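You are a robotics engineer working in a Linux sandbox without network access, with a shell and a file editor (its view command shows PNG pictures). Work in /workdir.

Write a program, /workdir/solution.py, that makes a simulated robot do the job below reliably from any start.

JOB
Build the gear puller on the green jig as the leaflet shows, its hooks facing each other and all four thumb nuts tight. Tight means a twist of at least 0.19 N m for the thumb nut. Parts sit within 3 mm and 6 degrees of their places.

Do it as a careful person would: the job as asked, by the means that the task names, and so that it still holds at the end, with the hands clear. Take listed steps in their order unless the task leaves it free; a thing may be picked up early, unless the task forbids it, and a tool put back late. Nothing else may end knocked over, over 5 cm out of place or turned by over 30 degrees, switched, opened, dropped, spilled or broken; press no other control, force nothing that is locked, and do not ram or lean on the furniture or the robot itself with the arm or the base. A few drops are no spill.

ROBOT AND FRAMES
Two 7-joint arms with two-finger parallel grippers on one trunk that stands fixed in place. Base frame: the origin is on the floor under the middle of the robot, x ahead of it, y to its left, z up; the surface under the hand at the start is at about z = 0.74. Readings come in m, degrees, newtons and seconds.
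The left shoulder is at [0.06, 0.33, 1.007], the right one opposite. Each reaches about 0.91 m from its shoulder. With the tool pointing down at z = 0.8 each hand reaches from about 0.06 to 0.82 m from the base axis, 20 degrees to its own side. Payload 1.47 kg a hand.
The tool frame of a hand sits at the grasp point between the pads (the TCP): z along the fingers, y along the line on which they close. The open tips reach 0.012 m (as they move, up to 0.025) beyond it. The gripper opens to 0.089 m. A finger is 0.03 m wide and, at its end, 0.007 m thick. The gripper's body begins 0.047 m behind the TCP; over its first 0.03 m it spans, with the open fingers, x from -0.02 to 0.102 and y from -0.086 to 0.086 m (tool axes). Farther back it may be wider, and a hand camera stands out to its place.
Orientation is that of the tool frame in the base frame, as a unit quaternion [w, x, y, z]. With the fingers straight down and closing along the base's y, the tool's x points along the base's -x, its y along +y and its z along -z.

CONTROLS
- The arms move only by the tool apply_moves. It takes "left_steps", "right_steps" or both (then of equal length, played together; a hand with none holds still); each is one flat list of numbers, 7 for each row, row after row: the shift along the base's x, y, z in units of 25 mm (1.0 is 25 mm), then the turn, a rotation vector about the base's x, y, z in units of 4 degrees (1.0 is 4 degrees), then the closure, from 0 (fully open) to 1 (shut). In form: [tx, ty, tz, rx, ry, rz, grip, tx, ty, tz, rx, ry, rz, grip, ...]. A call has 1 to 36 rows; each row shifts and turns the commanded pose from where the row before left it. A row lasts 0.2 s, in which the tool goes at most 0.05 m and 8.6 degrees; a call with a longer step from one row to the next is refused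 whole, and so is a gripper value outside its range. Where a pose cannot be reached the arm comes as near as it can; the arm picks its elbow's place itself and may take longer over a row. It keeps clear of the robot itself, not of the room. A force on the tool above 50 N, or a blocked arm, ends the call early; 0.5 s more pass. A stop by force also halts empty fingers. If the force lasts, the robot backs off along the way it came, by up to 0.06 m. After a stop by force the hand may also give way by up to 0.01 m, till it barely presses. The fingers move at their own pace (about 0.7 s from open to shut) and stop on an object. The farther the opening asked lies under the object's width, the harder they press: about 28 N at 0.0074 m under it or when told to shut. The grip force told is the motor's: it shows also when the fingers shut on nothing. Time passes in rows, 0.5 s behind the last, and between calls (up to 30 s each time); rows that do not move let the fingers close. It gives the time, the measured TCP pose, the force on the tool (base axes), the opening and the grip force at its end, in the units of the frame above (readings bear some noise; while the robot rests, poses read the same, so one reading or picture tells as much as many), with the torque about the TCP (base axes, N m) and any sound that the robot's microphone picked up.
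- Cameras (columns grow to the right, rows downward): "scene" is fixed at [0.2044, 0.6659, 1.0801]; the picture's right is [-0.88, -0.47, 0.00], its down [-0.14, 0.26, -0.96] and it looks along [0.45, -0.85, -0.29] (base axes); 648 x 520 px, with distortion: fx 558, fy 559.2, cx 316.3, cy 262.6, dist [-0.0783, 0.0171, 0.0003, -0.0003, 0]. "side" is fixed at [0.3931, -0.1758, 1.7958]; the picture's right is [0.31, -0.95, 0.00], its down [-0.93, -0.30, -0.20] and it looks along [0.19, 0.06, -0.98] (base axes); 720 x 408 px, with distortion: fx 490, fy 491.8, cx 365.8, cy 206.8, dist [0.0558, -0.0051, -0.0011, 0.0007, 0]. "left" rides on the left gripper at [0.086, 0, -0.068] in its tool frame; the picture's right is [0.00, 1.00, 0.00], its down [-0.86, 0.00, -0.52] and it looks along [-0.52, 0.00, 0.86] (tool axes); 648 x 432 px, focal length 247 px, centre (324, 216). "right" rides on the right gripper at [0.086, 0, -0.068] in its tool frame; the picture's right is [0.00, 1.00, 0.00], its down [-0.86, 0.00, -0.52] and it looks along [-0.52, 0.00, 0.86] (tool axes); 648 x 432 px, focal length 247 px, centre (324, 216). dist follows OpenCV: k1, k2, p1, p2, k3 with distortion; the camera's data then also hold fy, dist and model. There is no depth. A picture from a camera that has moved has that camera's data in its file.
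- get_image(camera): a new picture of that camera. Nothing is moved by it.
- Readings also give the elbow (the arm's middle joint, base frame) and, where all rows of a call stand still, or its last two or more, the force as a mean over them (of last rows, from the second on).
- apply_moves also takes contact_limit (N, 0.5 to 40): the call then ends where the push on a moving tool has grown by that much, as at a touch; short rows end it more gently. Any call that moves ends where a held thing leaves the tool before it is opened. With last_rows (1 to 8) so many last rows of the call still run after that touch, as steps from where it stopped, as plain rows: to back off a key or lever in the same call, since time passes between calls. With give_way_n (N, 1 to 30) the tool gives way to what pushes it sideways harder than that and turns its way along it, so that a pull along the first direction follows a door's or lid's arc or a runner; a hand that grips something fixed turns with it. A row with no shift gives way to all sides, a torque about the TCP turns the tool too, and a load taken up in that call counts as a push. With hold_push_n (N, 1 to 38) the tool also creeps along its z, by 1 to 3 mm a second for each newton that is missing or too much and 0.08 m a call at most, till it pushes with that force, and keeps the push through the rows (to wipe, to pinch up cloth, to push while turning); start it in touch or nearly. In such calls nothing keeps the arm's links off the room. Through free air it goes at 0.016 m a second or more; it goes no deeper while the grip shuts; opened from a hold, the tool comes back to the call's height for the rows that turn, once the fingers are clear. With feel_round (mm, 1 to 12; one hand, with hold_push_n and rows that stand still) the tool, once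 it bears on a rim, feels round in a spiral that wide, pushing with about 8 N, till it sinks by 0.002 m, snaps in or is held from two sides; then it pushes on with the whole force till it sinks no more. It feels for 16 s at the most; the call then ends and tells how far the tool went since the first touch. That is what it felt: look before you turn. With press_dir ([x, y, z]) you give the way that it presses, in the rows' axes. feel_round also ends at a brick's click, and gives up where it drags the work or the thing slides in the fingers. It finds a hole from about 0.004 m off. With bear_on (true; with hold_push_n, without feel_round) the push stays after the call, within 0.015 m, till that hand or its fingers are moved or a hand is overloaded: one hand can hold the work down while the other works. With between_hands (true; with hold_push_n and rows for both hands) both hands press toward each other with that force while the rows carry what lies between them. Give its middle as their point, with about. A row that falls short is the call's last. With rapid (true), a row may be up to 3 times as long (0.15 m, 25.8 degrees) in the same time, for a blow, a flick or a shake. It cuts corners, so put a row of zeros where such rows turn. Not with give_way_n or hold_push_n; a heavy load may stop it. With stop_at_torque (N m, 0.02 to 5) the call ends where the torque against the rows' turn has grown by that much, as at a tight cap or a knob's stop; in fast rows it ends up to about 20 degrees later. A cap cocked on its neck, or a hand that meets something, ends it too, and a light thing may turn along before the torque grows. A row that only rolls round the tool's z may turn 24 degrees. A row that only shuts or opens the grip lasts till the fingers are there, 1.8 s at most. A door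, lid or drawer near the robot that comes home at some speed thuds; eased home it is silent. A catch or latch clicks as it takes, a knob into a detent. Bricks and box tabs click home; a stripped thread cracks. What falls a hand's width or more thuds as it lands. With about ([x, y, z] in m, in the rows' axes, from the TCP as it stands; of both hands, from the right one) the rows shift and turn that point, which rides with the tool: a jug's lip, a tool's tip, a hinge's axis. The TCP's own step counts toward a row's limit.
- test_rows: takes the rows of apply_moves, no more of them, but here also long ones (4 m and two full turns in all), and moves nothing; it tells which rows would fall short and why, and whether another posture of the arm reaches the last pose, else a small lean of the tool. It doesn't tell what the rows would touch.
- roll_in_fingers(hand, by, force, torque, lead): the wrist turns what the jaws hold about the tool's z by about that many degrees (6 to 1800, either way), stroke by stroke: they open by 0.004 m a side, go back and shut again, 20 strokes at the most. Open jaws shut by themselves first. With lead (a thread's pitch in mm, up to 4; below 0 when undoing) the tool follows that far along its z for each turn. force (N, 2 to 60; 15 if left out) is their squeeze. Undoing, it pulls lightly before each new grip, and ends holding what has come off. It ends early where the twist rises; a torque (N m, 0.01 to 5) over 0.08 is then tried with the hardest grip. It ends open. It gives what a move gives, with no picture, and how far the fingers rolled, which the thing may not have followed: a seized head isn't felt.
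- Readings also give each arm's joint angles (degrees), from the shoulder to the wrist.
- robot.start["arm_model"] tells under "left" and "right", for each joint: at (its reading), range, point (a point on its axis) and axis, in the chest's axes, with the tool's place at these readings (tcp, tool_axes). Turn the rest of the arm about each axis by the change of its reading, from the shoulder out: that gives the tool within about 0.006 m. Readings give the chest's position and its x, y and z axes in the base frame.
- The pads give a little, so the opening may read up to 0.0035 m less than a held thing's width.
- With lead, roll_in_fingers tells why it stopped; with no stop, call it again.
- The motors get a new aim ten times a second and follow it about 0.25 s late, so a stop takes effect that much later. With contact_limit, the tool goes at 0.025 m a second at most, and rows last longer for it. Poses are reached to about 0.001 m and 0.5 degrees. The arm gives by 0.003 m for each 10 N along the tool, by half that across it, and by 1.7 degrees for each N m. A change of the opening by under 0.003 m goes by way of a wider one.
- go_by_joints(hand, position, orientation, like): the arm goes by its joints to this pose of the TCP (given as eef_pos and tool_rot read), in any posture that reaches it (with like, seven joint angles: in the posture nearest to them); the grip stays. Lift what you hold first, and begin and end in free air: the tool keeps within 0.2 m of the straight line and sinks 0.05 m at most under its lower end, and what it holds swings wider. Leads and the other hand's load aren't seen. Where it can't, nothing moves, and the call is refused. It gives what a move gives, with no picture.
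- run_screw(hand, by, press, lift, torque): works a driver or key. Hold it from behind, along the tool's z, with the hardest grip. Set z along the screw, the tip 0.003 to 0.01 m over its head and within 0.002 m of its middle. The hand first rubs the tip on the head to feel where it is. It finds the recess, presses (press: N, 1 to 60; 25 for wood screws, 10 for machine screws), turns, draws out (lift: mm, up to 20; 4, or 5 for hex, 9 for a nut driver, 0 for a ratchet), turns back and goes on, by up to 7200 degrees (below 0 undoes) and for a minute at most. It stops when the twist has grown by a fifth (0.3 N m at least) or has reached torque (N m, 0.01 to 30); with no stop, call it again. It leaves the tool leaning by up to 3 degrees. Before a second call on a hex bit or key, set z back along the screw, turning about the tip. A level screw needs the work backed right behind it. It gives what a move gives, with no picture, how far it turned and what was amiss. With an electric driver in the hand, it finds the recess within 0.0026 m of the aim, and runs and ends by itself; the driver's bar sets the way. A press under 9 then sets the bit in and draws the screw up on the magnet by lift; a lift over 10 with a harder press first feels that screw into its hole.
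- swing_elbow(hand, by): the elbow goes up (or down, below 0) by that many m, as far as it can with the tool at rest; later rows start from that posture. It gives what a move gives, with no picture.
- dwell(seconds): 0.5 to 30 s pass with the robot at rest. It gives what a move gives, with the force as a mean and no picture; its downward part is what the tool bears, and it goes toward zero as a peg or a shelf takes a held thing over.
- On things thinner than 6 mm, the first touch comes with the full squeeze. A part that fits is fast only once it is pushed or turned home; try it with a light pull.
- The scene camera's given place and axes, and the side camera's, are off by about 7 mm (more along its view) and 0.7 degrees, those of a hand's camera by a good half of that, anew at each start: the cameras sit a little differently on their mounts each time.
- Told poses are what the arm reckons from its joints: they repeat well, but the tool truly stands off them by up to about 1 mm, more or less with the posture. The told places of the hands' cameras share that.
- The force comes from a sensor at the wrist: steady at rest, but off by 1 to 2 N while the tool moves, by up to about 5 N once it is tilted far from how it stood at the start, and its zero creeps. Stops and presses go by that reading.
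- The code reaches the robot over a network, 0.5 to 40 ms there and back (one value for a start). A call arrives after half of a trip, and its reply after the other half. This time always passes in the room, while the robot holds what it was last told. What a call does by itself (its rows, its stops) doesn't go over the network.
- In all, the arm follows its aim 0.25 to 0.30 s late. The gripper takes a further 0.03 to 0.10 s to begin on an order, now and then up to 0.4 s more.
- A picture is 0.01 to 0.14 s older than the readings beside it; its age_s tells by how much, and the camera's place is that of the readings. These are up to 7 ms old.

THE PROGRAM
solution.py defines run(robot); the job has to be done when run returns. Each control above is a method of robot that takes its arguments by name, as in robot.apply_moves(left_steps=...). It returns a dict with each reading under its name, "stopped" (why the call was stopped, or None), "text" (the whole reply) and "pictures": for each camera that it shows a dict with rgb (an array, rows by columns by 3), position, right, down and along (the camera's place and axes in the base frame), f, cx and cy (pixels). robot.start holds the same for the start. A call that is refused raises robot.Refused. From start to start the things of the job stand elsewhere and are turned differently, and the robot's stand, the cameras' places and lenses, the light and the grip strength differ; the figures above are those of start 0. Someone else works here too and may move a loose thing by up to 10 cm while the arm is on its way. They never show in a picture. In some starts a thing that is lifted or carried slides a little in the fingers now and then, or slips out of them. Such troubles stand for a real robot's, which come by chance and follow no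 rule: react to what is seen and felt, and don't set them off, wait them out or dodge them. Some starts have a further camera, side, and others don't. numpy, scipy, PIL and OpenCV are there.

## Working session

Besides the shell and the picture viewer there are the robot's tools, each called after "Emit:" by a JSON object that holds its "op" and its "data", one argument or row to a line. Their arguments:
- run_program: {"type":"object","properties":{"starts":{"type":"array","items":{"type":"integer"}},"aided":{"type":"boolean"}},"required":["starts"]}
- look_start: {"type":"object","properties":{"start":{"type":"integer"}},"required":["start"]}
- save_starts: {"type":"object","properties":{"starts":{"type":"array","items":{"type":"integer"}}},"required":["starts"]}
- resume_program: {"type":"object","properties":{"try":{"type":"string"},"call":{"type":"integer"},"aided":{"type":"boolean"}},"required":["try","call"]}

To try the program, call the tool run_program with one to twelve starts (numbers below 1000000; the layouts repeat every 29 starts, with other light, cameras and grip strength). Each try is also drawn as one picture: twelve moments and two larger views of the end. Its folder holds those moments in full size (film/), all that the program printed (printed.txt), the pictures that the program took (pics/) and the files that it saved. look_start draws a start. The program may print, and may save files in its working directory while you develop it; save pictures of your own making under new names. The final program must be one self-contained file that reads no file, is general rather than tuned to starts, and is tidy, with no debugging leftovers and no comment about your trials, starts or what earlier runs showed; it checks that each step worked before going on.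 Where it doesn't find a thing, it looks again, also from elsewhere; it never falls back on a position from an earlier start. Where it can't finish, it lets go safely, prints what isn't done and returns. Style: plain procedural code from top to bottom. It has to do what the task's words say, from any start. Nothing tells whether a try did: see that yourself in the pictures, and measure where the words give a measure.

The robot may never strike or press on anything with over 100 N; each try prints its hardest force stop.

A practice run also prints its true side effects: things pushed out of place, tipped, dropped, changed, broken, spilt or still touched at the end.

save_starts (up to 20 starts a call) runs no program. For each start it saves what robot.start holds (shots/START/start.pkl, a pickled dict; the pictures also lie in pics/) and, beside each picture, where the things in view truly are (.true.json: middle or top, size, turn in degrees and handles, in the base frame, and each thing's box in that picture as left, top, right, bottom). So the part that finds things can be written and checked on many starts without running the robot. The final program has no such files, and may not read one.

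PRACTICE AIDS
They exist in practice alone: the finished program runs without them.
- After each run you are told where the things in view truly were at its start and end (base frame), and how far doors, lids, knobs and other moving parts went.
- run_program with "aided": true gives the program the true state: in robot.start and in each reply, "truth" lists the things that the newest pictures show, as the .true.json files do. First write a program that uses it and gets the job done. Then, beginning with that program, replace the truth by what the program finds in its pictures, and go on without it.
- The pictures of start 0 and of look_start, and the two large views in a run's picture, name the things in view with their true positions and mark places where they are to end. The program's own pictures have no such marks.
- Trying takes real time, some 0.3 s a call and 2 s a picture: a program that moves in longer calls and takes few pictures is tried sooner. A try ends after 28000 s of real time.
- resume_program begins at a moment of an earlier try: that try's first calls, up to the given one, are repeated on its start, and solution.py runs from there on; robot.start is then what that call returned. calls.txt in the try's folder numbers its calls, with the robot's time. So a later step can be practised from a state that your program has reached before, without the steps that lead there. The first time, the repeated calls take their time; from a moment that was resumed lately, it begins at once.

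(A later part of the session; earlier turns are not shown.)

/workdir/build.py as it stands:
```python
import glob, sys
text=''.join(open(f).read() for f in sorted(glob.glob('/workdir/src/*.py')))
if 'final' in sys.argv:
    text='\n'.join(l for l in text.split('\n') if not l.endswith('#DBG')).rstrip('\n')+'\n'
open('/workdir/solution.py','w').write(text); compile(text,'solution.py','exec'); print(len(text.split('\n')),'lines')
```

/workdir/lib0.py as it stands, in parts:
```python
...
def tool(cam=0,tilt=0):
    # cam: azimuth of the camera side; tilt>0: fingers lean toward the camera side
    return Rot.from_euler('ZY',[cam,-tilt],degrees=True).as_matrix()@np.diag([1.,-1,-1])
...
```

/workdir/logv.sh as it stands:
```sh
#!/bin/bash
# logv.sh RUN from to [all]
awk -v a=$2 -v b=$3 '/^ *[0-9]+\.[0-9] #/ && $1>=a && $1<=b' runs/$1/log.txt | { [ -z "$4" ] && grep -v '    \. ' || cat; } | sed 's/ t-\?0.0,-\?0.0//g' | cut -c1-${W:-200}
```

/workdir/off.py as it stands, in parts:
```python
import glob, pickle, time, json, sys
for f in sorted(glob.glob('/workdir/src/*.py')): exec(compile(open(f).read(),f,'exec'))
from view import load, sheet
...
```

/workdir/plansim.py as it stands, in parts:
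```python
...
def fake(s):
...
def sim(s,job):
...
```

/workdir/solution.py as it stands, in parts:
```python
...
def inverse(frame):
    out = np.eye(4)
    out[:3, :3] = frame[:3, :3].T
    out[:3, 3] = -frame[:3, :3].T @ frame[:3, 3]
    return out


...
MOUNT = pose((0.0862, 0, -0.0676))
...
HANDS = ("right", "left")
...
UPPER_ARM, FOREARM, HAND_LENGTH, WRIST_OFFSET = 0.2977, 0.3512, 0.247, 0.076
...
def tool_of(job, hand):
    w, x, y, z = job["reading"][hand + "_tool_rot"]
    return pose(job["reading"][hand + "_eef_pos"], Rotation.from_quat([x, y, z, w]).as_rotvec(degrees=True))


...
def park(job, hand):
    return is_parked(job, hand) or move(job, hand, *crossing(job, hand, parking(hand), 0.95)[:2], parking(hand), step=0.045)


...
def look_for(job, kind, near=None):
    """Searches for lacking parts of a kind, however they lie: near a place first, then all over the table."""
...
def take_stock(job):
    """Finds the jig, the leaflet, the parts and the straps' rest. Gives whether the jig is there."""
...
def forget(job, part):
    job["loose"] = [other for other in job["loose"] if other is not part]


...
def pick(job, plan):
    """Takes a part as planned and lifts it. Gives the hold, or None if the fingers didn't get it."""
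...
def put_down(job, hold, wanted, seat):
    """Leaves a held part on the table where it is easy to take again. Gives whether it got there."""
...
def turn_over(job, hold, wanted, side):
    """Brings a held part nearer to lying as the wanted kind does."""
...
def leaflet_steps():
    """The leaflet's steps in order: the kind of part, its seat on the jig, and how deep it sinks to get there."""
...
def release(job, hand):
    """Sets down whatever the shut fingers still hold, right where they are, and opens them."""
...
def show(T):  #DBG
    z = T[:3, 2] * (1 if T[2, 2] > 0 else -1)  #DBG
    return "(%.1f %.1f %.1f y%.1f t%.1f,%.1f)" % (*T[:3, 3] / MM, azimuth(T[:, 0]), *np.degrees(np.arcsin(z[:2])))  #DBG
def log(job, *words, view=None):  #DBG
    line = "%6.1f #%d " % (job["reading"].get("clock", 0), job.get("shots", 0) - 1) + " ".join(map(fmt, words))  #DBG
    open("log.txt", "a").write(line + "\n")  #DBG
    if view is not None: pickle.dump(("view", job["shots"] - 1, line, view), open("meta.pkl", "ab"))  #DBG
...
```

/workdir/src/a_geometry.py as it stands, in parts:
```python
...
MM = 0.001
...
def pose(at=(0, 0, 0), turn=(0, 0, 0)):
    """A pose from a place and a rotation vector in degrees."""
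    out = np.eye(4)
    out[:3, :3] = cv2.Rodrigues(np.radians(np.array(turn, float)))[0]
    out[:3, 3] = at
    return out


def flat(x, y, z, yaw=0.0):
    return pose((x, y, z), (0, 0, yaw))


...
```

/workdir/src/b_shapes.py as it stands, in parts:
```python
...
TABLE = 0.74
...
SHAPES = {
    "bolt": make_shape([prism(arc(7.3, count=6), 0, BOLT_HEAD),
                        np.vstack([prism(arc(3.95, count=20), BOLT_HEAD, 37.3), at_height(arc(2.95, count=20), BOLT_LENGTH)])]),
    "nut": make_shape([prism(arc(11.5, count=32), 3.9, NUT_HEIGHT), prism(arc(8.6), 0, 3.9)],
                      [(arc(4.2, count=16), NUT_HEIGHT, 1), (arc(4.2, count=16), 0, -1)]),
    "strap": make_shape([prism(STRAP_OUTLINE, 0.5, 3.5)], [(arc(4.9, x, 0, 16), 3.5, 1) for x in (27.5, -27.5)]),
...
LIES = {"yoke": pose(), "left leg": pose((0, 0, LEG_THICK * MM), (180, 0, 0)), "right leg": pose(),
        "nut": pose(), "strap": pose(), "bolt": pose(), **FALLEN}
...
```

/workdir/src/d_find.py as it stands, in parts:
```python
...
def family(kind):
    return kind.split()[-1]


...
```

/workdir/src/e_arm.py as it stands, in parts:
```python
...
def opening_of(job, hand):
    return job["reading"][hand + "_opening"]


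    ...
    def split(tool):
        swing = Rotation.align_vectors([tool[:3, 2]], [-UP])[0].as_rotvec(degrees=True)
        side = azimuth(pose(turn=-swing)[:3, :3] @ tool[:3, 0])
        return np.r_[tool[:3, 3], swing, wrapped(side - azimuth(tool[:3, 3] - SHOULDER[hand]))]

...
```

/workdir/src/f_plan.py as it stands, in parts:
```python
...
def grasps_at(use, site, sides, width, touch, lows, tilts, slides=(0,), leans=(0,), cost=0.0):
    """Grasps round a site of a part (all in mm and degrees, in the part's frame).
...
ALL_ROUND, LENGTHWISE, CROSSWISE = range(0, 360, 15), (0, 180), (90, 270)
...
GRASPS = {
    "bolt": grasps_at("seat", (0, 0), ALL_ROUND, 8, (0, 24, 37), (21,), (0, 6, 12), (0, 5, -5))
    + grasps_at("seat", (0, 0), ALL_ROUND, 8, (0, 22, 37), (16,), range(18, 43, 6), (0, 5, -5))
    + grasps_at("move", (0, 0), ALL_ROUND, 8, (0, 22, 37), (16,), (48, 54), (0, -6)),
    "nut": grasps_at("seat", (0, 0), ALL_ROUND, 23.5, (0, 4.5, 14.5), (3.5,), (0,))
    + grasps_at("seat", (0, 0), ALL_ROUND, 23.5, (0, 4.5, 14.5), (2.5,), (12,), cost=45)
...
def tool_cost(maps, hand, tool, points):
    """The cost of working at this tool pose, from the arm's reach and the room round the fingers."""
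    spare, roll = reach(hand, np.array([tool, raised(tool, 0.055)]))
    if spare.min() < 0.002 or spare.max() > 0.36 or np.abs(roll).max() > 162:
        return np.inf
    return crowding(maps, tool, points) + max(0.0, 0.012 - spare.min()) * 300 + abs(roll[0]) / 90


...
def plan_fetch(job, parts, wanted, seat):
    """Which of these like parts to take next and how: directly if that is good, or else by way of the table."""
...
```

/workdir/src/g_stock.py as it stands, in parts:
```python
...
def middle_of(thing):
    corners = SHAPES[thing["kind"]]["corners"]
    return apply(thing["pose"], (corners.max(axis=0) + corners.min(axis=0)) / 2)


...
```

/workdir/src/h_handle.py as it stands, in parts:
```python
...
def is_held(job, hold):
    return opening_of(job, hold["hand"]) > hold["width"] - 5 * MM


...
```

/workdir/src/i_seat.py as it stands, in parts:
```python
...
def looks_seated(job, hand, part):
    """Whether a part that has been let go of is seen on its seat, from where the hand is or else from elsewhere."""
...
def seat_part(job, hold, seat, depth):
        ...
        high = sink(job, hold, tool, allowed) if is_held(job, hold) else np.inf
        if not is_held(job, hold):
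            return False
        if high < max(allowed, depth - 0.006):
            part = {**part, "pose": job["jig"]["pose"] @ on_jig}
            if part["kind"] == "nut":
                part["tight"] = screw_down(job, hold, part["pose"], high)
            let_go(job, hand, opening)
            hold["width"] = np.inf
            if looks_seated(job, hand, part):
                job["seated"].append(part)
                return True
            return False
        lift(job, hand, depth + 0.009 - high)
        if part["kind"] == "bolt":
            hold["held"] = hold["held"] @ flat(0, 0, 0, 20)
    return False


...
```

```bash
cd /workdir && python3 - <<'E'
def sub(f,a,b,n=1):
    s=open('/workdir/src/'+f).read(); assert s.count(a)>=1,(f,a); assert n==0 or s.count(a)==n,(f,a,s.count(a)); open('/workdir/src/'+f,'w').write(s.replace(a,b))
sub('i_seat.py','''            hold["width"] = np.inf
            if looks_seated(job, hand, part):
                job["seated"].append(part)
                return True
            return False
''','''            if not looks_seated(job, hand, part):
                return False
            job["seated"].append(part)
            return True
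''')
sub('h_handle.py','''    return opening_of(job, hold["hand"]) > hold["width"] - 5 * MM''','''    return job["grip"][hold["hand"]] == 1 and opening_of(job, hold["hand"]) > hold["width"] - 5 * MM''')
E
cat > fallsim.py <<'E'
exec(open('plansim.py').read().split("if __name__")[0])
rng=np.random.default_rng(int(sys.argv[1]))
for s in map(int,sys.argv[2:]):
    job=fake(s)
    for fam in ('leg','nut','bolt'):
        P=[p for p in job['loose'] if family(p['kind'])==fam]; p=P[rng.integers(len(P))]
        K=[k for k in LIES if family(k)==fam and k!=p['kind']]; m=middle_of(p); p['kind']=K[rng.integers(len(K))]
        c=SHAPES[p['kind']]['corners']; p['pose']=flat(m[0],m[1],TABLE,rng.uniform(0,360))@pose(-(c.max(0)+c.min(0))/2*[1,1,0]); print(p['kind'],end='; ')
    sim(s,job)
E
(python3 fallsim.py 1 $(seq 0 13) > ps1.txt 2>&1 &) ; python3 fallsim.py 2 $(seq 15 28) > ps2.txt 2>&1; sleep 15; cat ps1.txt ps2.txt | sed -E 's/ [sy][LR][^ ]*//g; s/ [bnl][LR][0-9]+\/[0-9]+(s[0-9]+)?( |$)/ /g; s/ [bnl][LR][0-9]+\/[0-9]+(s[0-9]+)?( |$)/ /g; s/s318//g; s/lying //g' | cut -c1-230
```

```text
hook-up leg; nut; bolt; 0 * 6s bR0/53>L32/26T>R0/3 lR18/10H>L0/2 nR0/38>L32/16T>R0/3 
right leg; upturned nut; bolt; 1 * 6s bR0/57>R32/23T>R0/0 lR0/14H>R0/3 nR32/24T>R32/13T>R0/0 
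hook-up leg; upturned nut; bolt; 2 * 7s bR0/56>L32/25T>L0/0 lR0/4H>L0/2 lR0/13H>L0/2 nL32/20T>L32/13T>L0/0 nR6/26>R0/0
hook-up leg; upturned nut; bolt; 3  7s bR20/103>R32/22T>R0/0 lR0/0H>L0/2 nR32/21T>R32/13T>R0/0 
hook-up leg; upturned nut; bolt; 4  7s bR32/25T>R0/0 lR0/0H>L0/2 nR32/21T>R32/14T>R0/0 nR18/33>R0/0
hook-down leg; nut; bolt; 5  7s bL36/75>L32/22T>L0/0 lL30/16H>R0/2 lR0/10H>R0/3 nR0/41>R32/13T>R0/0 nR24/36>R0/0
hook-down leg; upturned nut; bolt; 6 * 8s bL32/26T>R0/3 lR0/0H>R0/3 lR7/48>R0/3 nR32/21T>R32/15T>R0/0 nR12/30>R0/0 nR24/35>R0/0
hook-up leg; upturned nut; bolt; 7  8s bR0/57>R32/22T>L0/3 lR0/4H>L0/2 lR0/13H>L0/2 nL32/21T>L32/13T>L0/0 nL24/34>L0/1 nR18/37>R0/0
hook-down leg; upturned nut; bolt; 8 * 6s bL32/25T>L0/0 lR0/3H>R0/3 nR32/21T>L32/16T>L0/0 
right leg; upturned nut; bolt; 9  7s bL4/66>L32/22T>L0/0 lR0/14H>L0/2 nL32/21T>R32/16T>R0/0 nR12/32>R0/0
right leg; upturned nut; bolt; 10  6s bL32/25T>L0/0 lR6/16H>L0/2 nR32/24T>R32/13T>R0/0 
hook-down leg; nut; bolt; 11  6s bNOPLAN lR0/3H>R0/3 nL0/38>R32/16T>R0/0 nL12/36>L0/0
right leg; upturned nut; bolt; 12 * 5s bNOPLAN lR0/25H>L0/2 nR32/24T>R32/14T>R0/0 
hook-up leg; upturned nut; bolt; 13  6s bL32/25T>R0/3 lR0/1H>L0/2 nR32/21T>R32/13T>R0/0 
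left leg; upturned nut; bolt; 15 * 6s bR0/57>R32/23T>R0/0 lR0/5 lL6/19H>L0/2 nR32/24T>L32/16T>L0/0 
hook-down leg; upturned nut; bolt; 16  6s bR36/91>L32/25T>L0/0 lL0/0H>R0/2 lL12/19H>R0/2 nL32/22T>L32/15T>L0/0 
right leg; upturned nut; bolt; 17  6s bL6/59>L32/22T>L0/0 lR12/27H>R0/3 nR32/24T>R32/13T>L0/3 
hook-down leg; nut; bolt; 18 * 6s bL18/67>R32/25T>R0/0 lR0/0H>R0/2 lL0/14H>R0/2 nR32/18T>R0/0 
hook-down leg; nut; bolt; 19 * 6s bR32/26T>R0/0 lL0/15 lNOPLAN nR32/16T>R0/0 
hook-down leg; upturned nut; bolt; 20  6s bL0/57>L32/22T>L0/0 lR0/28>L0/3H>R0/2 nL32/21T>R32/16T>R0/0 
hook-down leg; nut; bolt; 21 * 6s bL0/57>L32/22T>L0/0 lR0/0H>R0/3 lR4/39>R0/2 nL32/14T>L0/0 
left leg; nut; bolt; 22 * 6s bL0/57>R32/25T>R0/0 lR0/2 lR0/10H>L0/2 nR0/41>R32/13T>R0/0 
hook-down leg; upturned nut; bolt; 23 * 8s bR0/57>R32/22T>R6/1 bL54/49>L0/0 lL0/1H>R0/2 nL32/21T>L32/15T>L0/0 
hook-up leg; nut; bolt; 24  6s bR32/25T>R0/0 lR0/4H>L0/2 nR32/16T>R0/0 nR12/30>R0/0
hook-down leg; upturned nut; bolt; 25 * 7s bL32/25T>L18/4 lR0/0H>R0/2 lR0/11H>R0/2 nR18/58>R32/21T>R32/13T>R12/50s120 
hook-up leg; nut; bolt; 26  7s bL0/57>L32/23T>L0/1 lR0/1H>L0/2 nR24/44>R32/13T>R0/0 nR12/30>R0/0
right leg; nut; bolt; 27  7s bL32/24T>L0/0 lR0/14H>L0/2 nL32/13T>L0/0 
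hook-down leg; upturned nut; bolt; 28 * 7s bL18/70>L32/23T>L0/0 lR0/3H>R0/3 lR18/19H>L0/2 nL32/21T>R32/16T>R0/0 nR18/34>R0/0
```

```bash
cd /workdir && python3 - <<'E'
def sub(f,a,b,n=1):
    s=open('/workdir/src/'+f).read(); assert s.count(a)>=1,(f,a); assert n==0 or s.count(a)==n,(f,a,s.count(a)); open('/workdir/src/'+f,'w').write(s.replace(a,b))
sub('f_plan.py','''    if spare.min() < 0.002 or spare.max() > 0.36 or np.abs(roll).max() > 162:''','''    wrist_ahead = tool[0, 3] - HAND_LENGTH * tool[0, 2]
    if spare.min() < 0.002 or spare.max() > 0.36 or np.abs(roll).max() > 162 or wrist_ahead < 0.22:''')
E
cat > exp_turn.py <<'E'

def tr(job, fam):
    T = job["truth"] or []
    log(job, "TRUE", [(t["centre"], t["yaw"], t["tilt"]) for t in T if t["name"].endswith(fam)])
def refind(job, part):
    log(job, "REFIND", part["kind"], show(part["pose"]))
    forget(job, part); look_for(job, part["kind"], middle_of(part)[:2]); tr(job, family(part["kind"]))
    return job["loose"][-1]
def change(job, part, wanted, seat):
    for _ in range(4):
        if part["kind"] == wanted: return part
        plan = plan_fetch(job, [part], wanted, seat)
        if plan["cost"] == np.inf: log(job, "NOPLAN"); return part
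        hold = pick(job, plan)
        if not hold:
            if not any(p is part for p in job["loose"]): part = job["loose"][-1]
            continue
        if plan["direct"]:
            if (part["kind"], wanted) == ("nut", "lying nut"):
                hold["held"] = hold["held"] @ flat(0, 0, 0, plan["grasp"]["side"] + 180) @ inverse(LIES["lying nut"]); hold["part"]["kind"] = wanted
            elif (part["kind"], wanted) == ("lying nut", "upturned nut"):
                hold["held"] = hold["held"] @ LIES["lying nut"] @ inverse(LIES[wanted]); hold["part"]["kind"] = wanted
            else:
                turn_over(job, hold, wanted, plan["grasp"]["side"])
        if not put_down(job, hold, part["kind"] if family(wanted) == "leg" else "nut", seat): log(job, "LOST"); release(job, hold["hand"]); job["loose"].append(part)
        part = refind(job, job["loose"][-1])
    return part
def run(robot):
    job = {"robot": robot, "reading": robot.start, "grip": dict.fromkeys(HANDS, 0.0), "mount": dict.fromkeys(HANDS, MOUNT),
           "leaflet": flat(2, 0, TABLE), "fixtures": [], "seated": [], "loose": [], "mistakes": []}
    job["aim"] = {hand: tool_of(job, hand) for hand in HANDS}
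    take_stock(job); steps = leaflet_steps(); J = job["jig"]["pose"]
    near = lambda k: min((p for p in job["loose"] if p["kind"] == k), key=lambda p: p["pose"][0, 3])
    if J[1, 3] < 0:
        part = near("left leg")
        for wanted in ("right leg", "hook-up leg", "left leg", "hook-down leg", "right leg"):
            log(job, "WANT", wanted); part = change(job, part, wanted, J @ steps[7][1])
    else:
        part = near("nut"); seat = J @ steps[-1][1]; keep = GRASPS["lying nut"]
        GRASPS["nut"] = GRASPS["nut"] + grasps_at("turn", (0, 0), ALL_ROUND, 23.5, (0, 4.5, 14.5), (1,), [-32], [-5])
        log(job, "WANT lying"); part = change(job, part, "lying nut", seat)
        GRASPS["lying nut"] = grasps_at("turn", (0, 0), [180], 23.5, (5, 11, 12), (1,), [-32], [2]) + keep[1:]
        log(job, "WANT upturned"); part = change(job, part, "upturned nut", seat)
        GRASPS["lying nut"] = keep
        log(job, "WANT nut"); part = change(job, part, "nut", seat)
    for hand in HANDS: release(job, hand); park(job, hand)
E
python3 build.py && cat exp_turn.py >> solution.py
```

```text
1538 lines
```

Emit:
{"op": "run_program", "data": {
  "starts": [22,20],
  "aided": true
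}}

```text
start 22: the program ran to its end; ended at 589 s after 300 calls; force stops 0; side effects: none; picture: runs/011_start22/film.png
truly, at the start (base frame, m): puller bolt middle [0.669, -0.023, 0.76], turned -53.0 degrees; puller bolt middle [0.589, 0.073, 0.76], turned 168.0 degrees; puller bolt middle [0.588, 0.116, 0.76], turned -65.0 degrees; puller bolt middle [0.598, 0.04, 0.76], turned 118.0 degrees; link strap middle [0.454, 0.195, 0.757], turned -69.0 degrees; link strap middle [0.503, 0.212, 0.757], turned -73.0 degrees; link strap middle [0.552, 0.229, 0.757], turned -68.0 degrees; link strap middle [0.601, 0.246, 0.757], turned -71.0 degrees; red puller yoke middle [0.338, 0.044, 0.748], turned -156.0 degrees; puller leg middle [0.596, -0.224, 0.748], turned 93.0 degrees; puller leg middle [0.667, -0.432, 0.748], turned 104.0 degrees; thumb nut middle [0.457, -0.107, 0.748], turned -40.0 degrees; thumb nut middle [0.736, -0.19, 0.748], turned -21.0 degrees; thumb nut middle [0.545, 0.115, 0.748], turned 92.0 degrees; thumb nut middle [0.493, -0.33, 0.748], turned 171.0 degrees; strap rest middle [0.527, 0.221, 0.747], turned 19.0 degrees
truly, at the end (base frame, m): puller bolt middle [0.669, -0.023, 0.76], turned -53.0 degrees; puller bolt middle [0.589, 0.073, 0.76], turned 168.0 degrees; puller bolt middle [0.588, 0.116, 0.76], turned -65.0 degrees; puller bolt middle [0.598, 0.04, 0.76], turned 118.0 degrees; link strap middle [0.454, 0.195, 0.757], turned -69.0 degrees; link strap middle [0.503, 0.212, 0.757], turned -73.0 degrees; link strap middle [0.552, 0.229, 0.757], turned -68.0 degrees; link strap middle [0.601, 0.246, 0.757], turned -71.0 degrees; red puller yoke middle [0.338, 0.044, 0.748], turned -156.0 degrees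; puller leg middle [0.414, -0.205, 0.748], turned -150.0 degrees; puller leg middle [0.667, -0.432, 0.748], turned 104.0 degrees; thumb nut middle [0.457, -0.107, 0.748], turned -40.0 degrees; thumb nut middle [0.736, -0.19, 0.748], turned -21.0 degrees; thumb nut middle [0.545, 0.115, 0.748], turned 92.0 degrees; thumb nut middle [0.493, -0.33, 0.748], turned 171.0 degrees; brass ferrule middle [0.54, 0.4, 0.747], turned -90.0 degrees

start 20: the program ran to its end; ended at 462 s after 258 calls; force stops 0; side effects: none; picture: runs/011_start20/film.png
truly, at the start (base frame, m): puller bolt middle [0.755, 0.319, 0.76], turned 75.0 degrees; puller bolt middle [0.655, 0.205, 0.76], turned -151.0 degrees; puller bolt middle [0.424, -0.057, 0.76], turned -88.0 degrees; puller bolt middle [0.405, 0.191, 0.76], turned -81.0 degrees; link strap middle [0.462, 0.347, 0.757], turned -113.0 degrees; link strap middle [0.51, 0.325, 0.757], turned -117.0 degrees; link strap middle [0.557, 0.303, 0.757], turned -112.0 degrees; link strap middle [0.604, 0.282, 0.757], turned -115.0 degrees; red puller yoke middle [0.74, 0.188, 0.748], turned 177.0 degrees; puller leg middle [0.698, -0.083, 0.748], turned 92.0 degrees; puller leg middle [0.665, -0.258, 0.748], turned -95.0 degrees; thumb nut middle [0.491, -0.174, 0.748], turned 118.0 degrees; thumb nut middle [0.748, -0.173, 0.748], turned -164.0 degrees; thumb nut middle [0.471, 0.109, 0.748], turned 107.0 degrees; thumb nut middle [0.711, 0.03, 0.748], turned 3.0 degrees; strap rest middle [0.533, 0.314, 0.747], turned -25.0 degrees
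truly, at the end (base frame, m): puller bolt middle [0.755, 0.319, 0.76], turned 75.0 degrees; puller bolt middle [0.655, 0.205, 0.76], turned -151.0 degrees; puller bolt middle [0.424, -0.057, 0.76], turned -88.0 degrees; puller bolt middle [0.405, 0.191, 0.76], turned -81.0 degrees; link strap middle [0.462, 0.347, 0.757], turned -113.0 degrees; link strap middle [0.51, 0.325, 0.757], turned -117.0 degrees; link strap middle [0.557, 0.303, 0.757], turned -112.0 degrees; link strap middle [0.604, 0.282, 0.757], turned -115.0 degrees; red puller yoke middle [0.74, 0.188, 0.748], turned 177.0 degrees; puller leg middle [0.698, -0.083, 0.748], turned 92.0 degrees; puller leg middle [0.665, -0.258, 0.748], turned -95.0 degrees; thumb nut middle [0.491, -0.174, 0.748], turned 118.0 degrees; thumb nut middle [0.748, -0.173, 0.748], turned -164.0 degrees; thumb nut middle [0.575, -0.105, 0.748], turned 64.0 degrees; thumb nut middle [0.711, 0.03, 0.748], turned 3.0 degrees; plumb bob middle [0.492, -0.557, 0.749], turned -86.0 degrees
```

```bash
cd /workdir && ls runs | tail -3 && W=190 ./logv.sh 011_start22 55 999 | grep -v "LOOK NEAR\|touch" | head -90
```

```text
010_start8
011_start20
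011_start22
  62.3 #11 mount left 0.912 [1.5 1.5 -9.4]
  62.3 #11 jig 0.707 (575.3 -64.9 752.0 y0.1) leaflet (825.8 -31.5 740.0 y-2.0)
  62.3 #11 found yoke 0.7 (338.6 43.1 740.0 y-65.9)
  62.3 #11 found right leg 0.711 (623.8 -438.6 740.0 y-165.5)
  62.3 #11 found left leg 0.671 (639.6 -217.2 740.0 y3.1)
  62.3 #11 found nut 0.773 (545.1 115.2 740.0 y-0.3)
  62.3 #11 found nut 0.682 (735.7 -190.5 740.0 y0.0)
  62.3 #11 found nut 0.63 (457.5 -107.0 740.0 y-0.1)
  62.3 #11 found nut 0.587 (493.2 -330.1 740.0 y0.4)
  62.3 #11 found strap 0.654 (453.6 195.2 755.0 y110.9)
  62.3 #11 found strap 0.653 (551.8 229.5 755.0 y111.9)
  62.3 #11 found strap 0.635 (600.9 246.3 755.0 y109.0)
  62.3 #11 found strap 0.613 (503.1 211.9 755.0 y106.9)
  62.3 #11 found bolt 0.719 (588.4 116.1 740.0 y-6.0)
  62.3 #11 found bolt 0.695 (588.7 73.1 740.0 y-8.7)
  62.3 #11 found bolt 0.681 (598.2 40.6 740.0 y0.8)
  62.3 #11 found bolt 0.582 (669.0 -22.8 740.0 y3.1)
  62.3 #11 WANT right leg
  62.3 #11 PICK left leg right True 13.2 (615.6 -218.5 767.0 y3.1) 0.028 0.002
  79.3 #12 check left leg 0.578 [0.58, 0.48, 0.34, 0.34] (639.7 -217.0 740.0 y2.9) was left leg (639.6 -217.2 740.0 y3.1)
  97.2 #12 TAKEN 0.0144
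 103.4 #12 PUT DOWN right leg (432.8 -245.2 740.0 y-60.0) (401.8 -191.5 765.1 y-60.0)
 116.2 #12 REFIND right leg (432.8 -245.2 740.0 y-60.0)
 131.7 #15 found right leg 0.594 (431.9 -245.0 740.0 y-60.3)
 131.7 #15    not left leg 0.509 (431.8 -244.7 740.0 y-60.2)
 131.7 #15    not hook-up leg 0.427 (432.4 -244.2 740.0 y-59.7)
 131.7 #15    not right leg 0.419 (433.5 -246.2 752.0 y-60.4)
 131.7 #15    not left leg 0.415 (431.3 -242.0 752.0 y-60.4)
 131.7 #15    not right leg 0.391 (433.7 -246.4 755.0 y-60.5)
 131.7 #15    not hook-down leg 0.379 (390.4 -167.3 740.0 y117.6)
 131.7 #15    not left leg 0.367 (425.2 -232.8 740.0 y-60.5)
 131.7 #15    not left leg 0.366 (437.3 -255.7 740.0 y-60.8)
 131.7 #15    not hook-up leg 0.364 (495.0 -156.2 752.0 y-179.8)
 131.7 #15    not hook-down leg 0.36 (426.6 -233.2 740.0 y-59.5)
 131.7 #15    not right leg 0.359 (437.9 -256.6 740.0 y-60.6)
 131.7 #15    not right leg 0.359 (425.1 -232.8 740.0 y-60.5)
 131.7 #15    not hook-up leg 0.357 (505.3 -156.2 752.0 y-179.8)
 131.7 #15    not hook-up leg 0.356 (494.4 -156.1 755.0 y-179.8)
 131.7 #15    not hook-up leg 0.353 (434.1 -246.5 752.0 y-60.0)
 131.7 #15    not hook-up leg 0.351 (425.5 -233.8 740.0 y-60.8)
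 131.7 #15 TRUE [([0.414, -0.205, 0.748], -151.0, 0), ([0.667, -0.432, 0.748], 104.0, 0)]
 131.7 #15 WANT hook-up leg
 131.7 #15 PICK right leg right True 11 (420.0 -224.2 767.0 y-60.3) 0.028 0.002
 139.9 #16 check right leg 0.52 [0.45, 0.52, 0.33, 0.35] (432.0 -245.0 740.0 y-60.2) was right leg (431.9 -245.0 740.0 y-60.3)
 156.8 #16 TAKEN 0.0161
 162.6 #16 PUT DOWN hook-up leg (437.1 -242.6 740.0 y-60.0) (406.1 -188.9 765.1 y-60.0)
 175.1 #16 REFIND hook-up leg (437.1 -242.6 740.0 y-60.0)
 189.9 #19 found hook-down leg 0.666 (437.1 -242.1 740.0 y-60.4)
 189.9 #19    not hook-up leg 0.638 (436.7 -242.5 740.0 y-60.8)
 189.9 #19    not hook-down leg 0.527 (443.9 -253.9 740.0 y-60.4)
 189.9 #19    not hook-up leg 0.522 (437.5 -243.2 752.0 y-60.6)
 189.9 #19    not hook-down leg 0.505 (430.4 -229.7 740.0 y-60.2)
 189.9 #19    not hook-up leg 0.501 (437.6 -243.3 755.0 y-60.8)
 189.9 #19    not hook-down leg 0.48 (396.2 -169.6 752.0 y119.8)
 189.9 #19    not hook-up leg 0.478 (443.2 -254.4 740.0 y-60.3)
 189.9 #19    not hook-up leg 0.453 (387.1 -153.4 740.0 y118.7)
 189.9 #19    not hook-down leg 0.446 (431.8 -233.1 752.0 y-61.1)
 189.9 #19    not hook-down leg 0.441 (423.5 -217.6 740.0 y-60.2)
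 189.9 #19    not hook-up leg 0.44 (431.4 -232.1 755.0 y-60.7)
 189.9 #19    not hook-down leg 0.433 (439.2 -245.8 755.0 y-60.9)
 189.9 #19    not right leg 0.432 (392.5 -166.0 740.0 y122.0)
 189.9 #19    not hook-down leg 0.418 (432.3 -233.6 755.0 y-61.0)
 189.9 #19    not hook-up leg 0.418 (430.8 -231.3 752.0 y-60.6)
 189.9 #19    not hook-up leg 0.406 (401.8 -179.1 755.0 y119.0)
 189.9 #19    not hook-up leg 0.398 (401.2 -178.8 752.0 y119.3)
 189.9 #19    not left leg 0.397 (395.1 -164.8 740.0 y116.3)
 189.9 #19    not hook-down leg 0.396 (402.9 -181.6 752.0 y119.7)
 189.9 #19    not hook-down leg 0.377 (411.3 -195.1 740.0 y119.1)
 189.9 #19    not left leg 0.374 (441.8 -253.9 740.0 y-62.1)
 189.9 #19    not hook-down leg 0.374 (404.0 -182.7 755.0 y119.6)
 189.9 #19    not hook-up leg 0.373 (424.8 -220.0 740.0 y-60.5)
 189.9 #19    not hook-down leg 0.371 (405.2 -154.2 740.0 y119.6)
 189.9 #19    not hook-up leg 0.367 (579.4 -156.4 755.0 y-0.3)
 189.9 #19    not hook-up leg 0.354 (451.5 -269.1 740.0 y-60.4)
 189.9 #19 TRUE [([0.415, -0.204, 0.753], -61.0, 90), ([0.667, -0.432, 0.748], 104.0, 0)]
 189.9 #19 PICK hook-down leg right True 0.856 (425.3 -221.2 767.0 y-60.4) 0.028 0.002
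 199.8 #20 check hook-down leg 0.635 [0.31, 0.25, 0.67, 0.63] (436.7 -242.0 740.0 y-60.6) was hook-down leg (437.1 -242.1 740.0 y-60.4)
 217.3 #20 TAKEN 0.0156
 223.5 #20 PUT DOWN hook-up leg (437.1 -242.6 740.0 y-60.0) (406.1 -188.9 765.1 y-60.0)
 227.3 #20 STUCK out of reach  0.1 right_joint angles: [-13.6, -27.2, -12.8, 128.4, -5.7, 78.0, 6.3] right_elbow: [-0.0278, -0.3201, 1.291] left joints allow a turn about the tool's z of: [2
 228.3 #20 REFUSED joints (406.1 -188.9 930.0 y-60.0)
 229.8 #20 LOST
 242.6 #20 REFIND hook-down leg (436.7 -242.0 740.0 y-60.6)
 244.1 #20 STUCK out of reach 0307 right_finger_force: 0.0 right_joint angles: [-13.6, -27.2, -12.8, 128.4, -5.7, 78.0, 6.3] right_elbow: [-0.0288, -0.3199, 1.291] left joints allow a turn a
 261.6 #23 found hook-down leg 0.627 (447.7 -213.8 740.0 y-51.9)
 261.6 #23    not hook-up leg 0.526 (448.7 -216.4 752.0 y-52.4)
 261.6 #23    not hook-up leg 0.505 (447.7 -213.5 740.0 y-52.9)
 261.6 #23    not hook-down leg 0.488 (441.7 -206.3 740.0 y-51.8)
 261.6 #23    not hook-up leg 0.46 (439.8 -204.7 752.0 y-52.4)
 261.6 #23    not hook-up leg 0.449 (449.2 -217.4 755.0 y-52.6)
```

```bash
cd /workdir && W=175 ./logv.sh 011_start22 205 246 all | grep -v " miss " | cut -c1-175; echo; W=150 ./logv.sh 011_start22 262 999 | grep -v "LOOK NEAR\|touch\| not "; grep -n -i "refus" runs/011_start22/calls.txt | cut -c1-400 | head -3
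```

```text
 206.2 #20    . r rows 5  (424.9 -220.7 821.3 y-60.7 t0.1,0.1) F [-0.20 -0.10 -2.4] M [-0.02 -0.04 0.00] op 16.1 28   HT leg -19.4 0.4 14.3 90 1
 210.8 #20    . r rows 20  (468.2 -14.7 920.0 y-3.8 t3.8,86.2) F [0.20 0.00 -2.8] M [0.11 -0.05 0.02] op 16.1 28   HT leg -19.2 0.0 14.5 180 88
 214.6 #20    . l rows 16  (431.4 73.9 919.2 y0.1 t-0.1,89.9) F [-0.40 -0.70 0.60] M [0.10 0.02 0.05] op 31.6 0.1   
 216.4 #20    . l rows 6  (431.4 13.9 919.5 y0.0 t-0.0,90.0) F [-0.50 -1.0 0.90] M [0.14 0.03 0.07] op 31.6 0.1   
 217.3 #20    . l rows 1  (431.1 13.7 919.8 y0.0 t0.0,-89.9) F [-0.30 -0.40 2.4] M [0.03 0.02 0.02] op 15.6 28.4   HT leg 18.9 0.2 12.7 180 84
 217.3 #20 TAKEN 0.0156
 218.2 #20    . r rows 1  (468.2 -14.6 920.1 y-3.8 t3.8,86.2) F [-0.20 0.20 -0.80] M [0.11 0.00 -0.04] op 30.7 0.1   
 219.8 #20    . r rows 5  (464.3 -74.6 920.0 y-3.8 t3.8,86.2) F [0.30 0.50 -0.70] M [0.12 0.00 0.03] op 30.7 0   
 223.5 #20    . r rows 15  (360.2 -500.1 1050.8 y-30.3 t-0.3,-0.2) F [-0.10 0.10 -0.10] M [-0.01 -0.01 0.01] op 30.7 0   
 223.5 #20 PUT DOWN hook-up leg (437.1 -242.6 740.0 y-60.0) (406.1 -188.9 765.1 y-60.0)
 227.3 #20    . l rows 21  (410.0 -165.3 867.4 y-52.9 t0.2,10.7) F [-0.80 -0.20 -0.60] M [0.04 -0.06 0.01] op 15.6 27.7  {'left hand out of reach, approached as far as the arm
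 227.3 #20 STUCK out of reach  0.1 right_joint angles: [-13.6, -27.2, -12.8, 128.4, -5.7, 78.0, 6.3] right_elbow: [-0.0278, -0.3201, 1.291] left joints allow a turn about the 
 228.3 #20    . l rows 3  (411.7 -163.3 909.6 y-52.4 t-0.1,10.8) F [-1.0 0.20 -0.20] M [-0.03 -0.13 0.02] op 15.6 27.8  {'left hand out of reach, approached as far as the arm 
 228.3 #20 REFUSED joints (406.1 -188.9 930.0 y-60.0)
 229.1 #20    . l rows 2  (411.4 -163.5 909.5 y-52.5 t-0.1,10.8) F [-0.70 0.00 -0.20] M [0.01 -0.07 0.01] op 15.6 27.8  {'left hand out of reach, approached as far as the arm 
 229.8 #20    . l rows 5  (411.5 -163.9 909.0 y-52.4 t-0.1,10.8) F [-0.60 0.20 0.40] M [0.01 -0.07 0.00] op 15.6 28.4  {'left hand out of reach, approached as far as the arm c
 229.8 #20 LOST
 237.6 #20    . l rows 36 {'contact_limit': 4} (411.7 -163.7 800.5 y-52.4 t-0.1,10.8) F [0.20 0.20 0.70] M [0.01 0.05 -0.03] op 15.6 28.2   HT leg 18.3 1.0 12.6 96 110
 240.7 #20    . l rows 21 {'contact_limit': 4} (411.7 -164.0 768.3 y-52.5 t-0.1,10.8) F [-1.0 0.70 -0.10] M [-0.02 -0.12 0.00] op 15.6 27.9 stopped in row 13 (left hand): the 
 241.6 #20    . l rows 1  (411.8 -164.1 768.8 y-52.4 t-0.1,10.8) F [-1.0 -0.50 0.80] M [0.00 -0.15 0.01] op 22.8 0.1   
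 242.6 #20    . l rows 2  (411.2 -163.2 788.2 y-52.5 t-0.1,10.8) F [-0.50 -0.40 -0.20] M [0.05 -0.08 0.00] op 23.2 0   
 242.6 #20 REFIND hook-down leg (436.7 -242.0 740.0 y-60.6)
 242.6 #20 LOOK NEAR hook-down leg [0.42 -0.20]
 244.1 #20    . l rows 21  (412.4 -163.2 929.6 y-52.5 t-0.1,10.8) F [-0.50 0.00 -0.30] M [-0.02 -0.06 -0.01] op 23.2 0  {'left hand out of reach, approached as far as the arm 
 244.1 #20 STUCK out of reach 0307 right_finger_force: 0.0 right_joint angles: [-13.6, -27.2, -12.8, 128.4, -5.7, 78.0, 6.3] right_elbow: [-0.0288, -0.3199, 1.291] left joints
 244.9 #20    . l rows 4  (414.7 -161.6 946.4 y-51.9 t-0.5,11.1) F [-1.0 0.20 0.00] M [-0.03 -0.16 -0.01] op 23.2 0.1  {'left hand out of reach, approached as far as the arm c

 272.4 #24 check hook-down leg 0.688 [0.27, 0.31, 0.41, 0.69] (447.7 -213.7 740.0 y-52.1) was hook-down leg (447.7 -213.8 740.0 y-51.9)
 289.8 #24 TAKEN 0.0161
 296.0 #24 PUT DOWN hook-up leg (437.1 -242.6 740.0 y-60.0) (406.1 -188.9 765.1 y-60.0)
 309.6 #24 REFIND hook-up leg (437.1 -242.6 740.0 y-60.0)
 324.8 #27 found hook-down leg 0.637 (438.1 -243.7 740.0 y-58.6)
 324.8 #27 TRUE [([0.415, -0.206, 0.753], -59.0, 90), ([0.667, -0.432, 0.748], 104.0, 0)]
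 324.8 #27 PICK hook-down leg right True 0.832 (425.6 -223.2 767.0 y-58.6) 0.028 0.002
 335.9 #28 check hook-down leg 0.654 [0.33, 0.29, 0.67, 0.65] (437.9 -243.5 740.0 y-58.9) was hook-down leg (438.1 -243.7 740.0 y-58.6)
 354.1 #28 TAKEN 0.0156
 360.1 #28 PUT DOWN hook-up leg (437.1 -242.6 740.0 y-60.0) (406.1 -188.9 765.1 y-60.0)
 372.9 #28 REFIND hook-up leg (437.1 -242.6 740.0 y-60.0)
 387.6 #31 found hook-down leg 0.635 (436.4 -243.3 740.0 y-60.2)
 387.6 #31 TRUE [([0.415, -0.205, 0.75], -60.0, 90), ([0.667, -0.432, 0.748], 104.0, 0)]
 387.6 #31 WANT left leg
 387.6 #31 PICK hook-down leg right True 1.15 (424.5 -222.4 767.0 y119.8) 0.028 0.002
 399.3 #32 check hook-down leg 0.532 [0.25, 0.33, 0.37, 0.53] (436.3 -243.4 740.0 y-60.5) was hook-down leg (436.4 -243.3 740.0 y-60.2)
 418.1 #32 TAKEN 0.0144
 423.6 #32 PUT DOWN left leg (389.1 -169.6 740.0 y120.0) (420.1 -223.3 765.1 y-60.0)
 427.2 #32 STUCK out of reach 0307 right_finger_force: 0.0 right_joint angles: [-14.3, -27.0, -12.2, 128.3, -5.6, 78.1, 5.9] right_elbow: [-0.0271, -0
 428.7 #32 REFUSED joints (420.1 -223.3 930.0 y-60.0)
 430.2 #32 LOST
 443.2 #32 REFIND hook-down leg (436.3 -243.4 740.0 y-60.5)
 444.7 #32 STUCK out of reach 0307 right_finger_force: 0.0 right_joint angles: [-14.3, -27.0, -12.2, 128.3, -5.6, 78.1, 5.9] right_elbow: [-0.0271, -0
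 460.6 #35 found left leg 0.639 (390.5 -124.2 740.0 y138.8)
 460.6 #35 TRUE [([0.426, -0.149, 0.748], -131.0, 180), ([0.667, -0.432, 0.748], 104.0, 0)]
 460.6 #35 WANT hook-down leg
 460.6 #35 PICK left leg right True 11.4 (408.6 -140.0 767.0 y138.8) 0.028 0.002
 471.2 #36 check left leg 0.544 [0.54, 0.48, 0.35, 0.38] (390.7 -124.4 740.0 y139.1) was left leg (390.5 -124.2 740.0 y138.8)
 489.9 #36 TAKEN 0.0156
 495.4 #36 PUT DOWN hook-down leg (437.0 -242.5 740.0 y-60.0) (406.0 -188.8 765.1 y-60.0)
 507.8 #36 REFIND hook-down leg (437.0 -242.5 740.0 y-60.0)
 523.5 #39 found hook-down leg 0.61 (436.3 -242.6 740.0 y-60.1)
 523.5 #39 TRUE [([0.415, -0.204, 0.75], -60.0, 90), ([0.667, -0.432, 0.748], 104.0, 0)]
 523.5 #39 WANT right leg
 523.5 #39 PICK hook-down leg right True 0.851 (424.3 -221.7 767.0 y-60.1) 0.028 0.002
 533.1 #40 check hook-down leg 0.735 [0.32, 0.22, 0.41, 0.73] (436.3 -242.3 740.0 y-60.2) was hook-down leg (436.3 -242.6 740.0 y-60.1)
 551.6 #40 TAKEN 0.0144
 557.4 #40 PUT DOWN right leg (432.8 -245.2 740.0 y-60.0) (401.8 -191.5 765.1 y-60.0)
 568.0 #40 REFIND right leg (432.8 -245.2 740.0 y-60.0)
 581.6 #43 found right leg 0.597 (431.5 -246.0 740.0 y-60.2)
 581.6 #43 TRUE [([0.414, -0.205, 0.748], -150.0, 0), ([0.667, -0.432, 0.748], 104.0, 0)]
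```

```bash
cd /workdir && W=170 ./logv.sh 011_start20 60 999 | grep -v "LOOK NEAR\| not .* 0\.[34]" | tail -n +16
```

```text
  62.6 #11 found bolt 0.674 (654.6 205.6 740.0 y29.4)
  62.6 #11 found bolt 0.654 (423.9 -57.8 740.0 y27.5)
  62.6 #11 WANT lying
  62.6 #11 PICK nut right True 18.4 (462.5 110.3 770.4 y164.8 t-30.8,8.0) 0.0355 0.001
  85.7 #12 check nut 0.616 [0.62, 0.29, 0.29] (470.9 108.6 740.0 y0.2) was nut (470.3 108.2 740.0 y-0.2)
  93.0 #12 PUT DOWN lying nut (572.8 -106.1 740.0 y-150.0) (554.3 -116.8 766.6 y30.0 t-47.3,-25.1)
 103.0 #12 touch -0.756
 105.2 #12 REFIND lying nut (572.8 -106.1 740.0 y-150.0)
 122.5 #15    not nut 0.769 (490.7 -174.6 740.0 y0.2)
 122.5 #15 found nut 0.766 (591.7 -93.8 740.0 y-0.0)
 122.5 #15    not nut 0.752 (710.2 29.5 740.0 y-0.3)
 122.5 #15    not upturned nut 0.535 (490.5 -175.4 740.0 y0.1)
 122.5 #15    not upturned nut 0.526 (591.5 -93.6 740.0 y-0.0)
 122.5 #15    not upturned nut 0.508 (711.7 32.0 740.0 y-0.3)
 122.5 #15 TRUE [([0.491, -0.174, 0.748], 118.0, 0), ([0.748, -0.173, 0.748], -164.0, 0), ([0.592, -0.094, 0.748], -23.0, 0), ([0.711, 0.03, 0.748], 3.0, 0)]
 122.5 #15 PICK nut right True 14.8 (598.6 -97.8 770.4 y-30.0 t27.3,-15.4) 0.0355 0.001
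 130.6 #16 check nut 0.598 [0.6, 0.23, 0.26] (591.8 -93.6 740.0 y-0.6) was nut (591.7 -93.8 740.0 y-0.0)
 136.9 #16 PUT DOWN lying nut (572.8 -106.1 740.0 y-150.0) (554.8 -116.5 766.6 y30.0 t-47.3,-25.1)
 145.8 #16 touch -0.756
 148.1 #16 REFIND lying nut (572.8 -106.1 740.0 y-150.0)
 168.9 #19    not nut 0.77 (490.8 -174.4 740.0 y0.2)
 168.9 #19 found nut 0.767 (593.2 -94.9 740.0 y-0.2)
 168.9 #19    not nut 0.763 (710.9 29.5 740.0 y-0.4)
 168.9 #19    not upturned nut 0.537 (490.5 -175.1 740.0 y-0.0)
 168.9 #19    not upturned nut 0.532 (593.2 -95.0 740.0 y0.1)
 168.9 #19    not upturned nut 0.509 (712.4 32.0 740.0 y-0.2)
 168.9 #19 TRUE [([0.491, -0.174, 0.748], 118.0, 0), ([0.748, -0.173, 0.748], -164.0, 0), ([0.593, -0.095, 0.748], 38.0, 0), ([0.711, 0.03, 0.748], 3.0, 0)]
 168.9 #19 PICK nut right True 14.8 (600.2 -98.9 770.4 y-30.2 t27.3,-15.5) 0.0355 0.001
 176.5 #20 check nut 0.586 [0.59, 0.24, 0.26] (593.1 -94.6 740.0 y-0.7) was nut (593.2 -94.9 740.0 y-0.2)
 183.1 #20 PUT DOWN lying nut (572.8 -106.1 740.0 y-150.0) (555.0 -116.4 766.6 y30.0 t-47.3,-25.1)
 192.2 #20 touch -0.656
 194.5 #20 REFIND lying nut (572.8 -106.1 740.0 y-150.0)
 212.3 #23 found nut 0.767 (592.5 -94.8 740.0 y-0.2)
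 212.3 #23    not nut 0.765 (710.7 29.5 740.0 y-0.3)
 212.3 #23    not nut 0.764 (490.8 -174.6 740.0 y0.3)
 212.3 #23    not upturned nut 0.527 (592.4 -94.7 740.0 y-0.1)
 212.3 #23    not upturned nut 0.524 (490.3 -175.3 740.0 y0.0)
 212.3 #23    not upturned nut 0.513 (712.3 31.9 740.0 y-0.2)
 212.3 #23 TRUE [([0.491, -0.174, 0.748], 118.0, 0), ([0.748, -0.173, 0.748], -164.0, 0), ([0.593, -0.095, 0.748], 96.0, 0), ([0.711, 0.03, 0.748], 3.0, 0)]
 212.3 #23 PICK nut right True 14.8 (599.4 -98.8 770.4 y-30.2 t27.3,-15.5) 0.0355 0.001
 220.5 #24 check nut 0.569 [0.57, 0.21, 0.26] (592.5 -94.2 740.0 y-0.8) was nut (592.5 -94.8 740.0 y-0.2)
 226.8 #24 PUT DOWN lying nut (572.8 -106.1 740.0 y-150.0) (554.9 -116.4 766.6 y30.0 t-47.3,-25.1)
 228.7 #24 LOST
 230.5 #24 REFIND nut (592.5 -94.2 740.0 y-0.8)
 246.0 #27 found nut 0.769 (591.8 -94.1 740.0 y-0.2)
 246.0 #27    not nut 0.744 (490.9 -174.7 740.0 y0.1)
 246.0 #27    not nut 0.718 (710.6 29.9 740.0 y0.4)
 246.0 #27    not nut 0.67 (747.2 -173.1 740.0 y0.4)
 246.0 #27    not upturned nut 0.513 (591.6 -94.8 740.0 y-0.1)
 246.0 #27 TRUE [([0.491, -0.174, 0.748], 118.0, 0), ([0.748, -0.173, 0.748], -164.0, 0), ([0.592, -0.094, 0.748], 96.0, 0), ([0.711, 0.03, 0.748], 3.0, 0)]
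 246.0 #27 WANT upturned
 246.0 #27 PICK nut right True 14.8 (598.7 -98.1 770.4 y-30.2 t27.2,-15.5) 0.0355 0.001
 254.6 #28 check nut 0.578 [0.58, 0.21, 0.25] (591.6 -93.9 740.0 y-0.8) was nut (591.8 -94.1 740.0 y-0.2)
 261.0 #28 PUT DOWN nut (574.5 -105.1 740.0 y0.0) (581.3 -109.0 769.6 y-30.0 t27.3,-15.4)
 267.4 #28 touch -0.157
 269.7 #28 REFIND nut (574.5 -105.1 740.0 y0.0)
 284.5 #31    not nut 0.773 (490.8 -174.7 740.0 y0.3)
 284.5 #31 found nut 0.771 (574.7 -105.2 740.0 y0.1)
 284.5 #31    not nut 0.747 (710.2 30.0 740.0 y-0.3)
 284.5 #31    not upturned nut 0.533 (490.8 -175.7 740.0 y0.2)
 284.5 #31    not upturned nut 0.511 (574.2 -105.3 740.0 y-0.1)
 284.5 #31    not upturned nut 0.507 (711.8 32.7 740.0 y-0.2)
 284.5 #31 TRUE [([0.491, -0.174, 0.748], 118.0, 0), ([0.748, -0.173, 0.748], -164.0, 0), ([0.575, -0.105, 0.748], 97.0, 0), ([0.711, 0.03, 0.748], 3.0, 0)]
 284.5 #31 PICK nut right True 14.7 (582.5 -107.2 770.4 y-14.9 t30.8,-7.8) 0.0355 0.001
 292.4 #32 check nut 0.675 [0.67, 0.24, 0.32] (574.5 -104.9 740.0 y0.5) was nut (574.7 -105.2 740.0 y0.1)
 309.7 #32 TAKEN 0
 315.9 #32 PUT DOWN nut (574.5 -105.1 740.0 y0.0) (582.3 -107.2 770.3 y-15.0 t30.8,-7.9)
 324.6 #32 touch -0.199
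 326.8 #32 REFIND nut (574.5 -105.1 740.0 y0.0)
 341.7 #35    not nut 0.774 (490.8 -174.7 740.0 y0.2)
 341.7 #35 found nut 0.773 (575.1 -105.6 740.0 y0.1)
 341.7 #35    not nut 0.754 (711.0 29.4 740.0 y-0.4)
 341.7 #35    not upturned nut 0.53 (490.3 -175.4 740.0 y0.1)
 341.7 #35    not upturned nut 0.514 (575.4 -105.8 740.0 y0.0)
 341.7 #35    not upturned nut 0.502 (712.7 31.4 740.0 y-0.2)
 341.7 #35 TRUE [([0.491, -0.174, 0.748], 118.0, 0), ([0.748, -0.173, 0.748], -164.0, 0), ([0.575, -0.105, 0.748], 96.0, 0), ([0.711, 0.03, 0.748], 3.0, 0)]
 341.7 #35 PICK nut right True 14.7 (582.9 -107.7 770.4 y-14.9 t30.8,-7.8) 0.0355 0.001
 349.8 #36 check nut 0.676 [0.68, 0.24, 0.31] (575.2 -105.2 740.0 y0.4) was nut (575.1 -105.6 740.0 y0.1)
 366.8 #36 TAKEN 0
 373.0 #36 PUT DOWN nut (574.5 -105.1 740.0 y0.0) (583.0 -107.4 769.8 y-15.0 t30.8,-7.9)
 381.6 #36 touch 0.498
 384.2 #36 REFIND nut (574.5 -105.1 740.0 y0.0)
 399.2 #39 found nut 0.777 (577.2 -106.2 740.0 y-0.2)
 399.2 #39    not nut 0.767 (491.0 -174.9 740.0 y0.2)
 399.2 #39    not nut 0.755 (710.3 29.2 740.0 y-0.2)
 399.2 #39    not upturned nut 0.529 (576.7 -106.0 740.0 y-0.2)
 399.2 #39    not upturned nut 0.527 (490.4 -175.6 740.0 y-0.1)
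 399.2 #39    not upturned nut 0.518 (711.9 31.7 740.0 y-0.3)
 399.2 #39 TRUE [([0.491, -0.174, 0.748], 118.0, 0), ([0.748, -0.173, 0.748], -164.0, 0), ([0.577, -0.106, 0.748], 94.0, 0), ([0.711, 0.03, 0.748], 3.0, 0)]
 399.2 #39 PICK nut right True 14.5 (585.2 -106.3 770.4 y-0.2 t32.0,-0.1) 0.0355 0.001
 406.8 #40 check nut 0.605 [0.6, 0.28, 0.28] (576.8 -105.7 740.0 y0.8) was nut (577.2 -106.2 740.0 y-0.2)
 423.6 #40 TAKEN 0
 429.8 #40 PUT DOWN nut (574.5 -105.1 740.0 y-30.0) (581.3 -109.1 770.3 y-30.0 t27.3,-15.4)
 438.8 #40 touch -0.0993
 441.0 #40 REFIND nut (574.5 -105.1 740.0 y-30.0)
 456.9 #43    not nut 0.778 (490.6 -174.8 740.0 y0.2)
 456.9 #43 found nut 0.773 (574.2 -105.8 740.0 y0.0)
 456.9 #43    not nut 0.733 (710.6 29.2 740.0 y-0.3)
 456.9 #43    not upturned nut 0.537 (490.1 -175.6 740.0 y0.1)
 456.9 #43    not upturned nut 0.52 (574.3 -105.9 740.0 y0.2)
 456.9 #43 TRUE [([0.491, -0.174, 0.748], 118.0, 0), ([0.748, -0.173, 0.748], -164.0, 0), ([0.575, -0.105, 0.748], 64.0, 0), ([0.711, 0.03, 0.748], 3.0, 0)]
 456.9 #43 WANT nut
```

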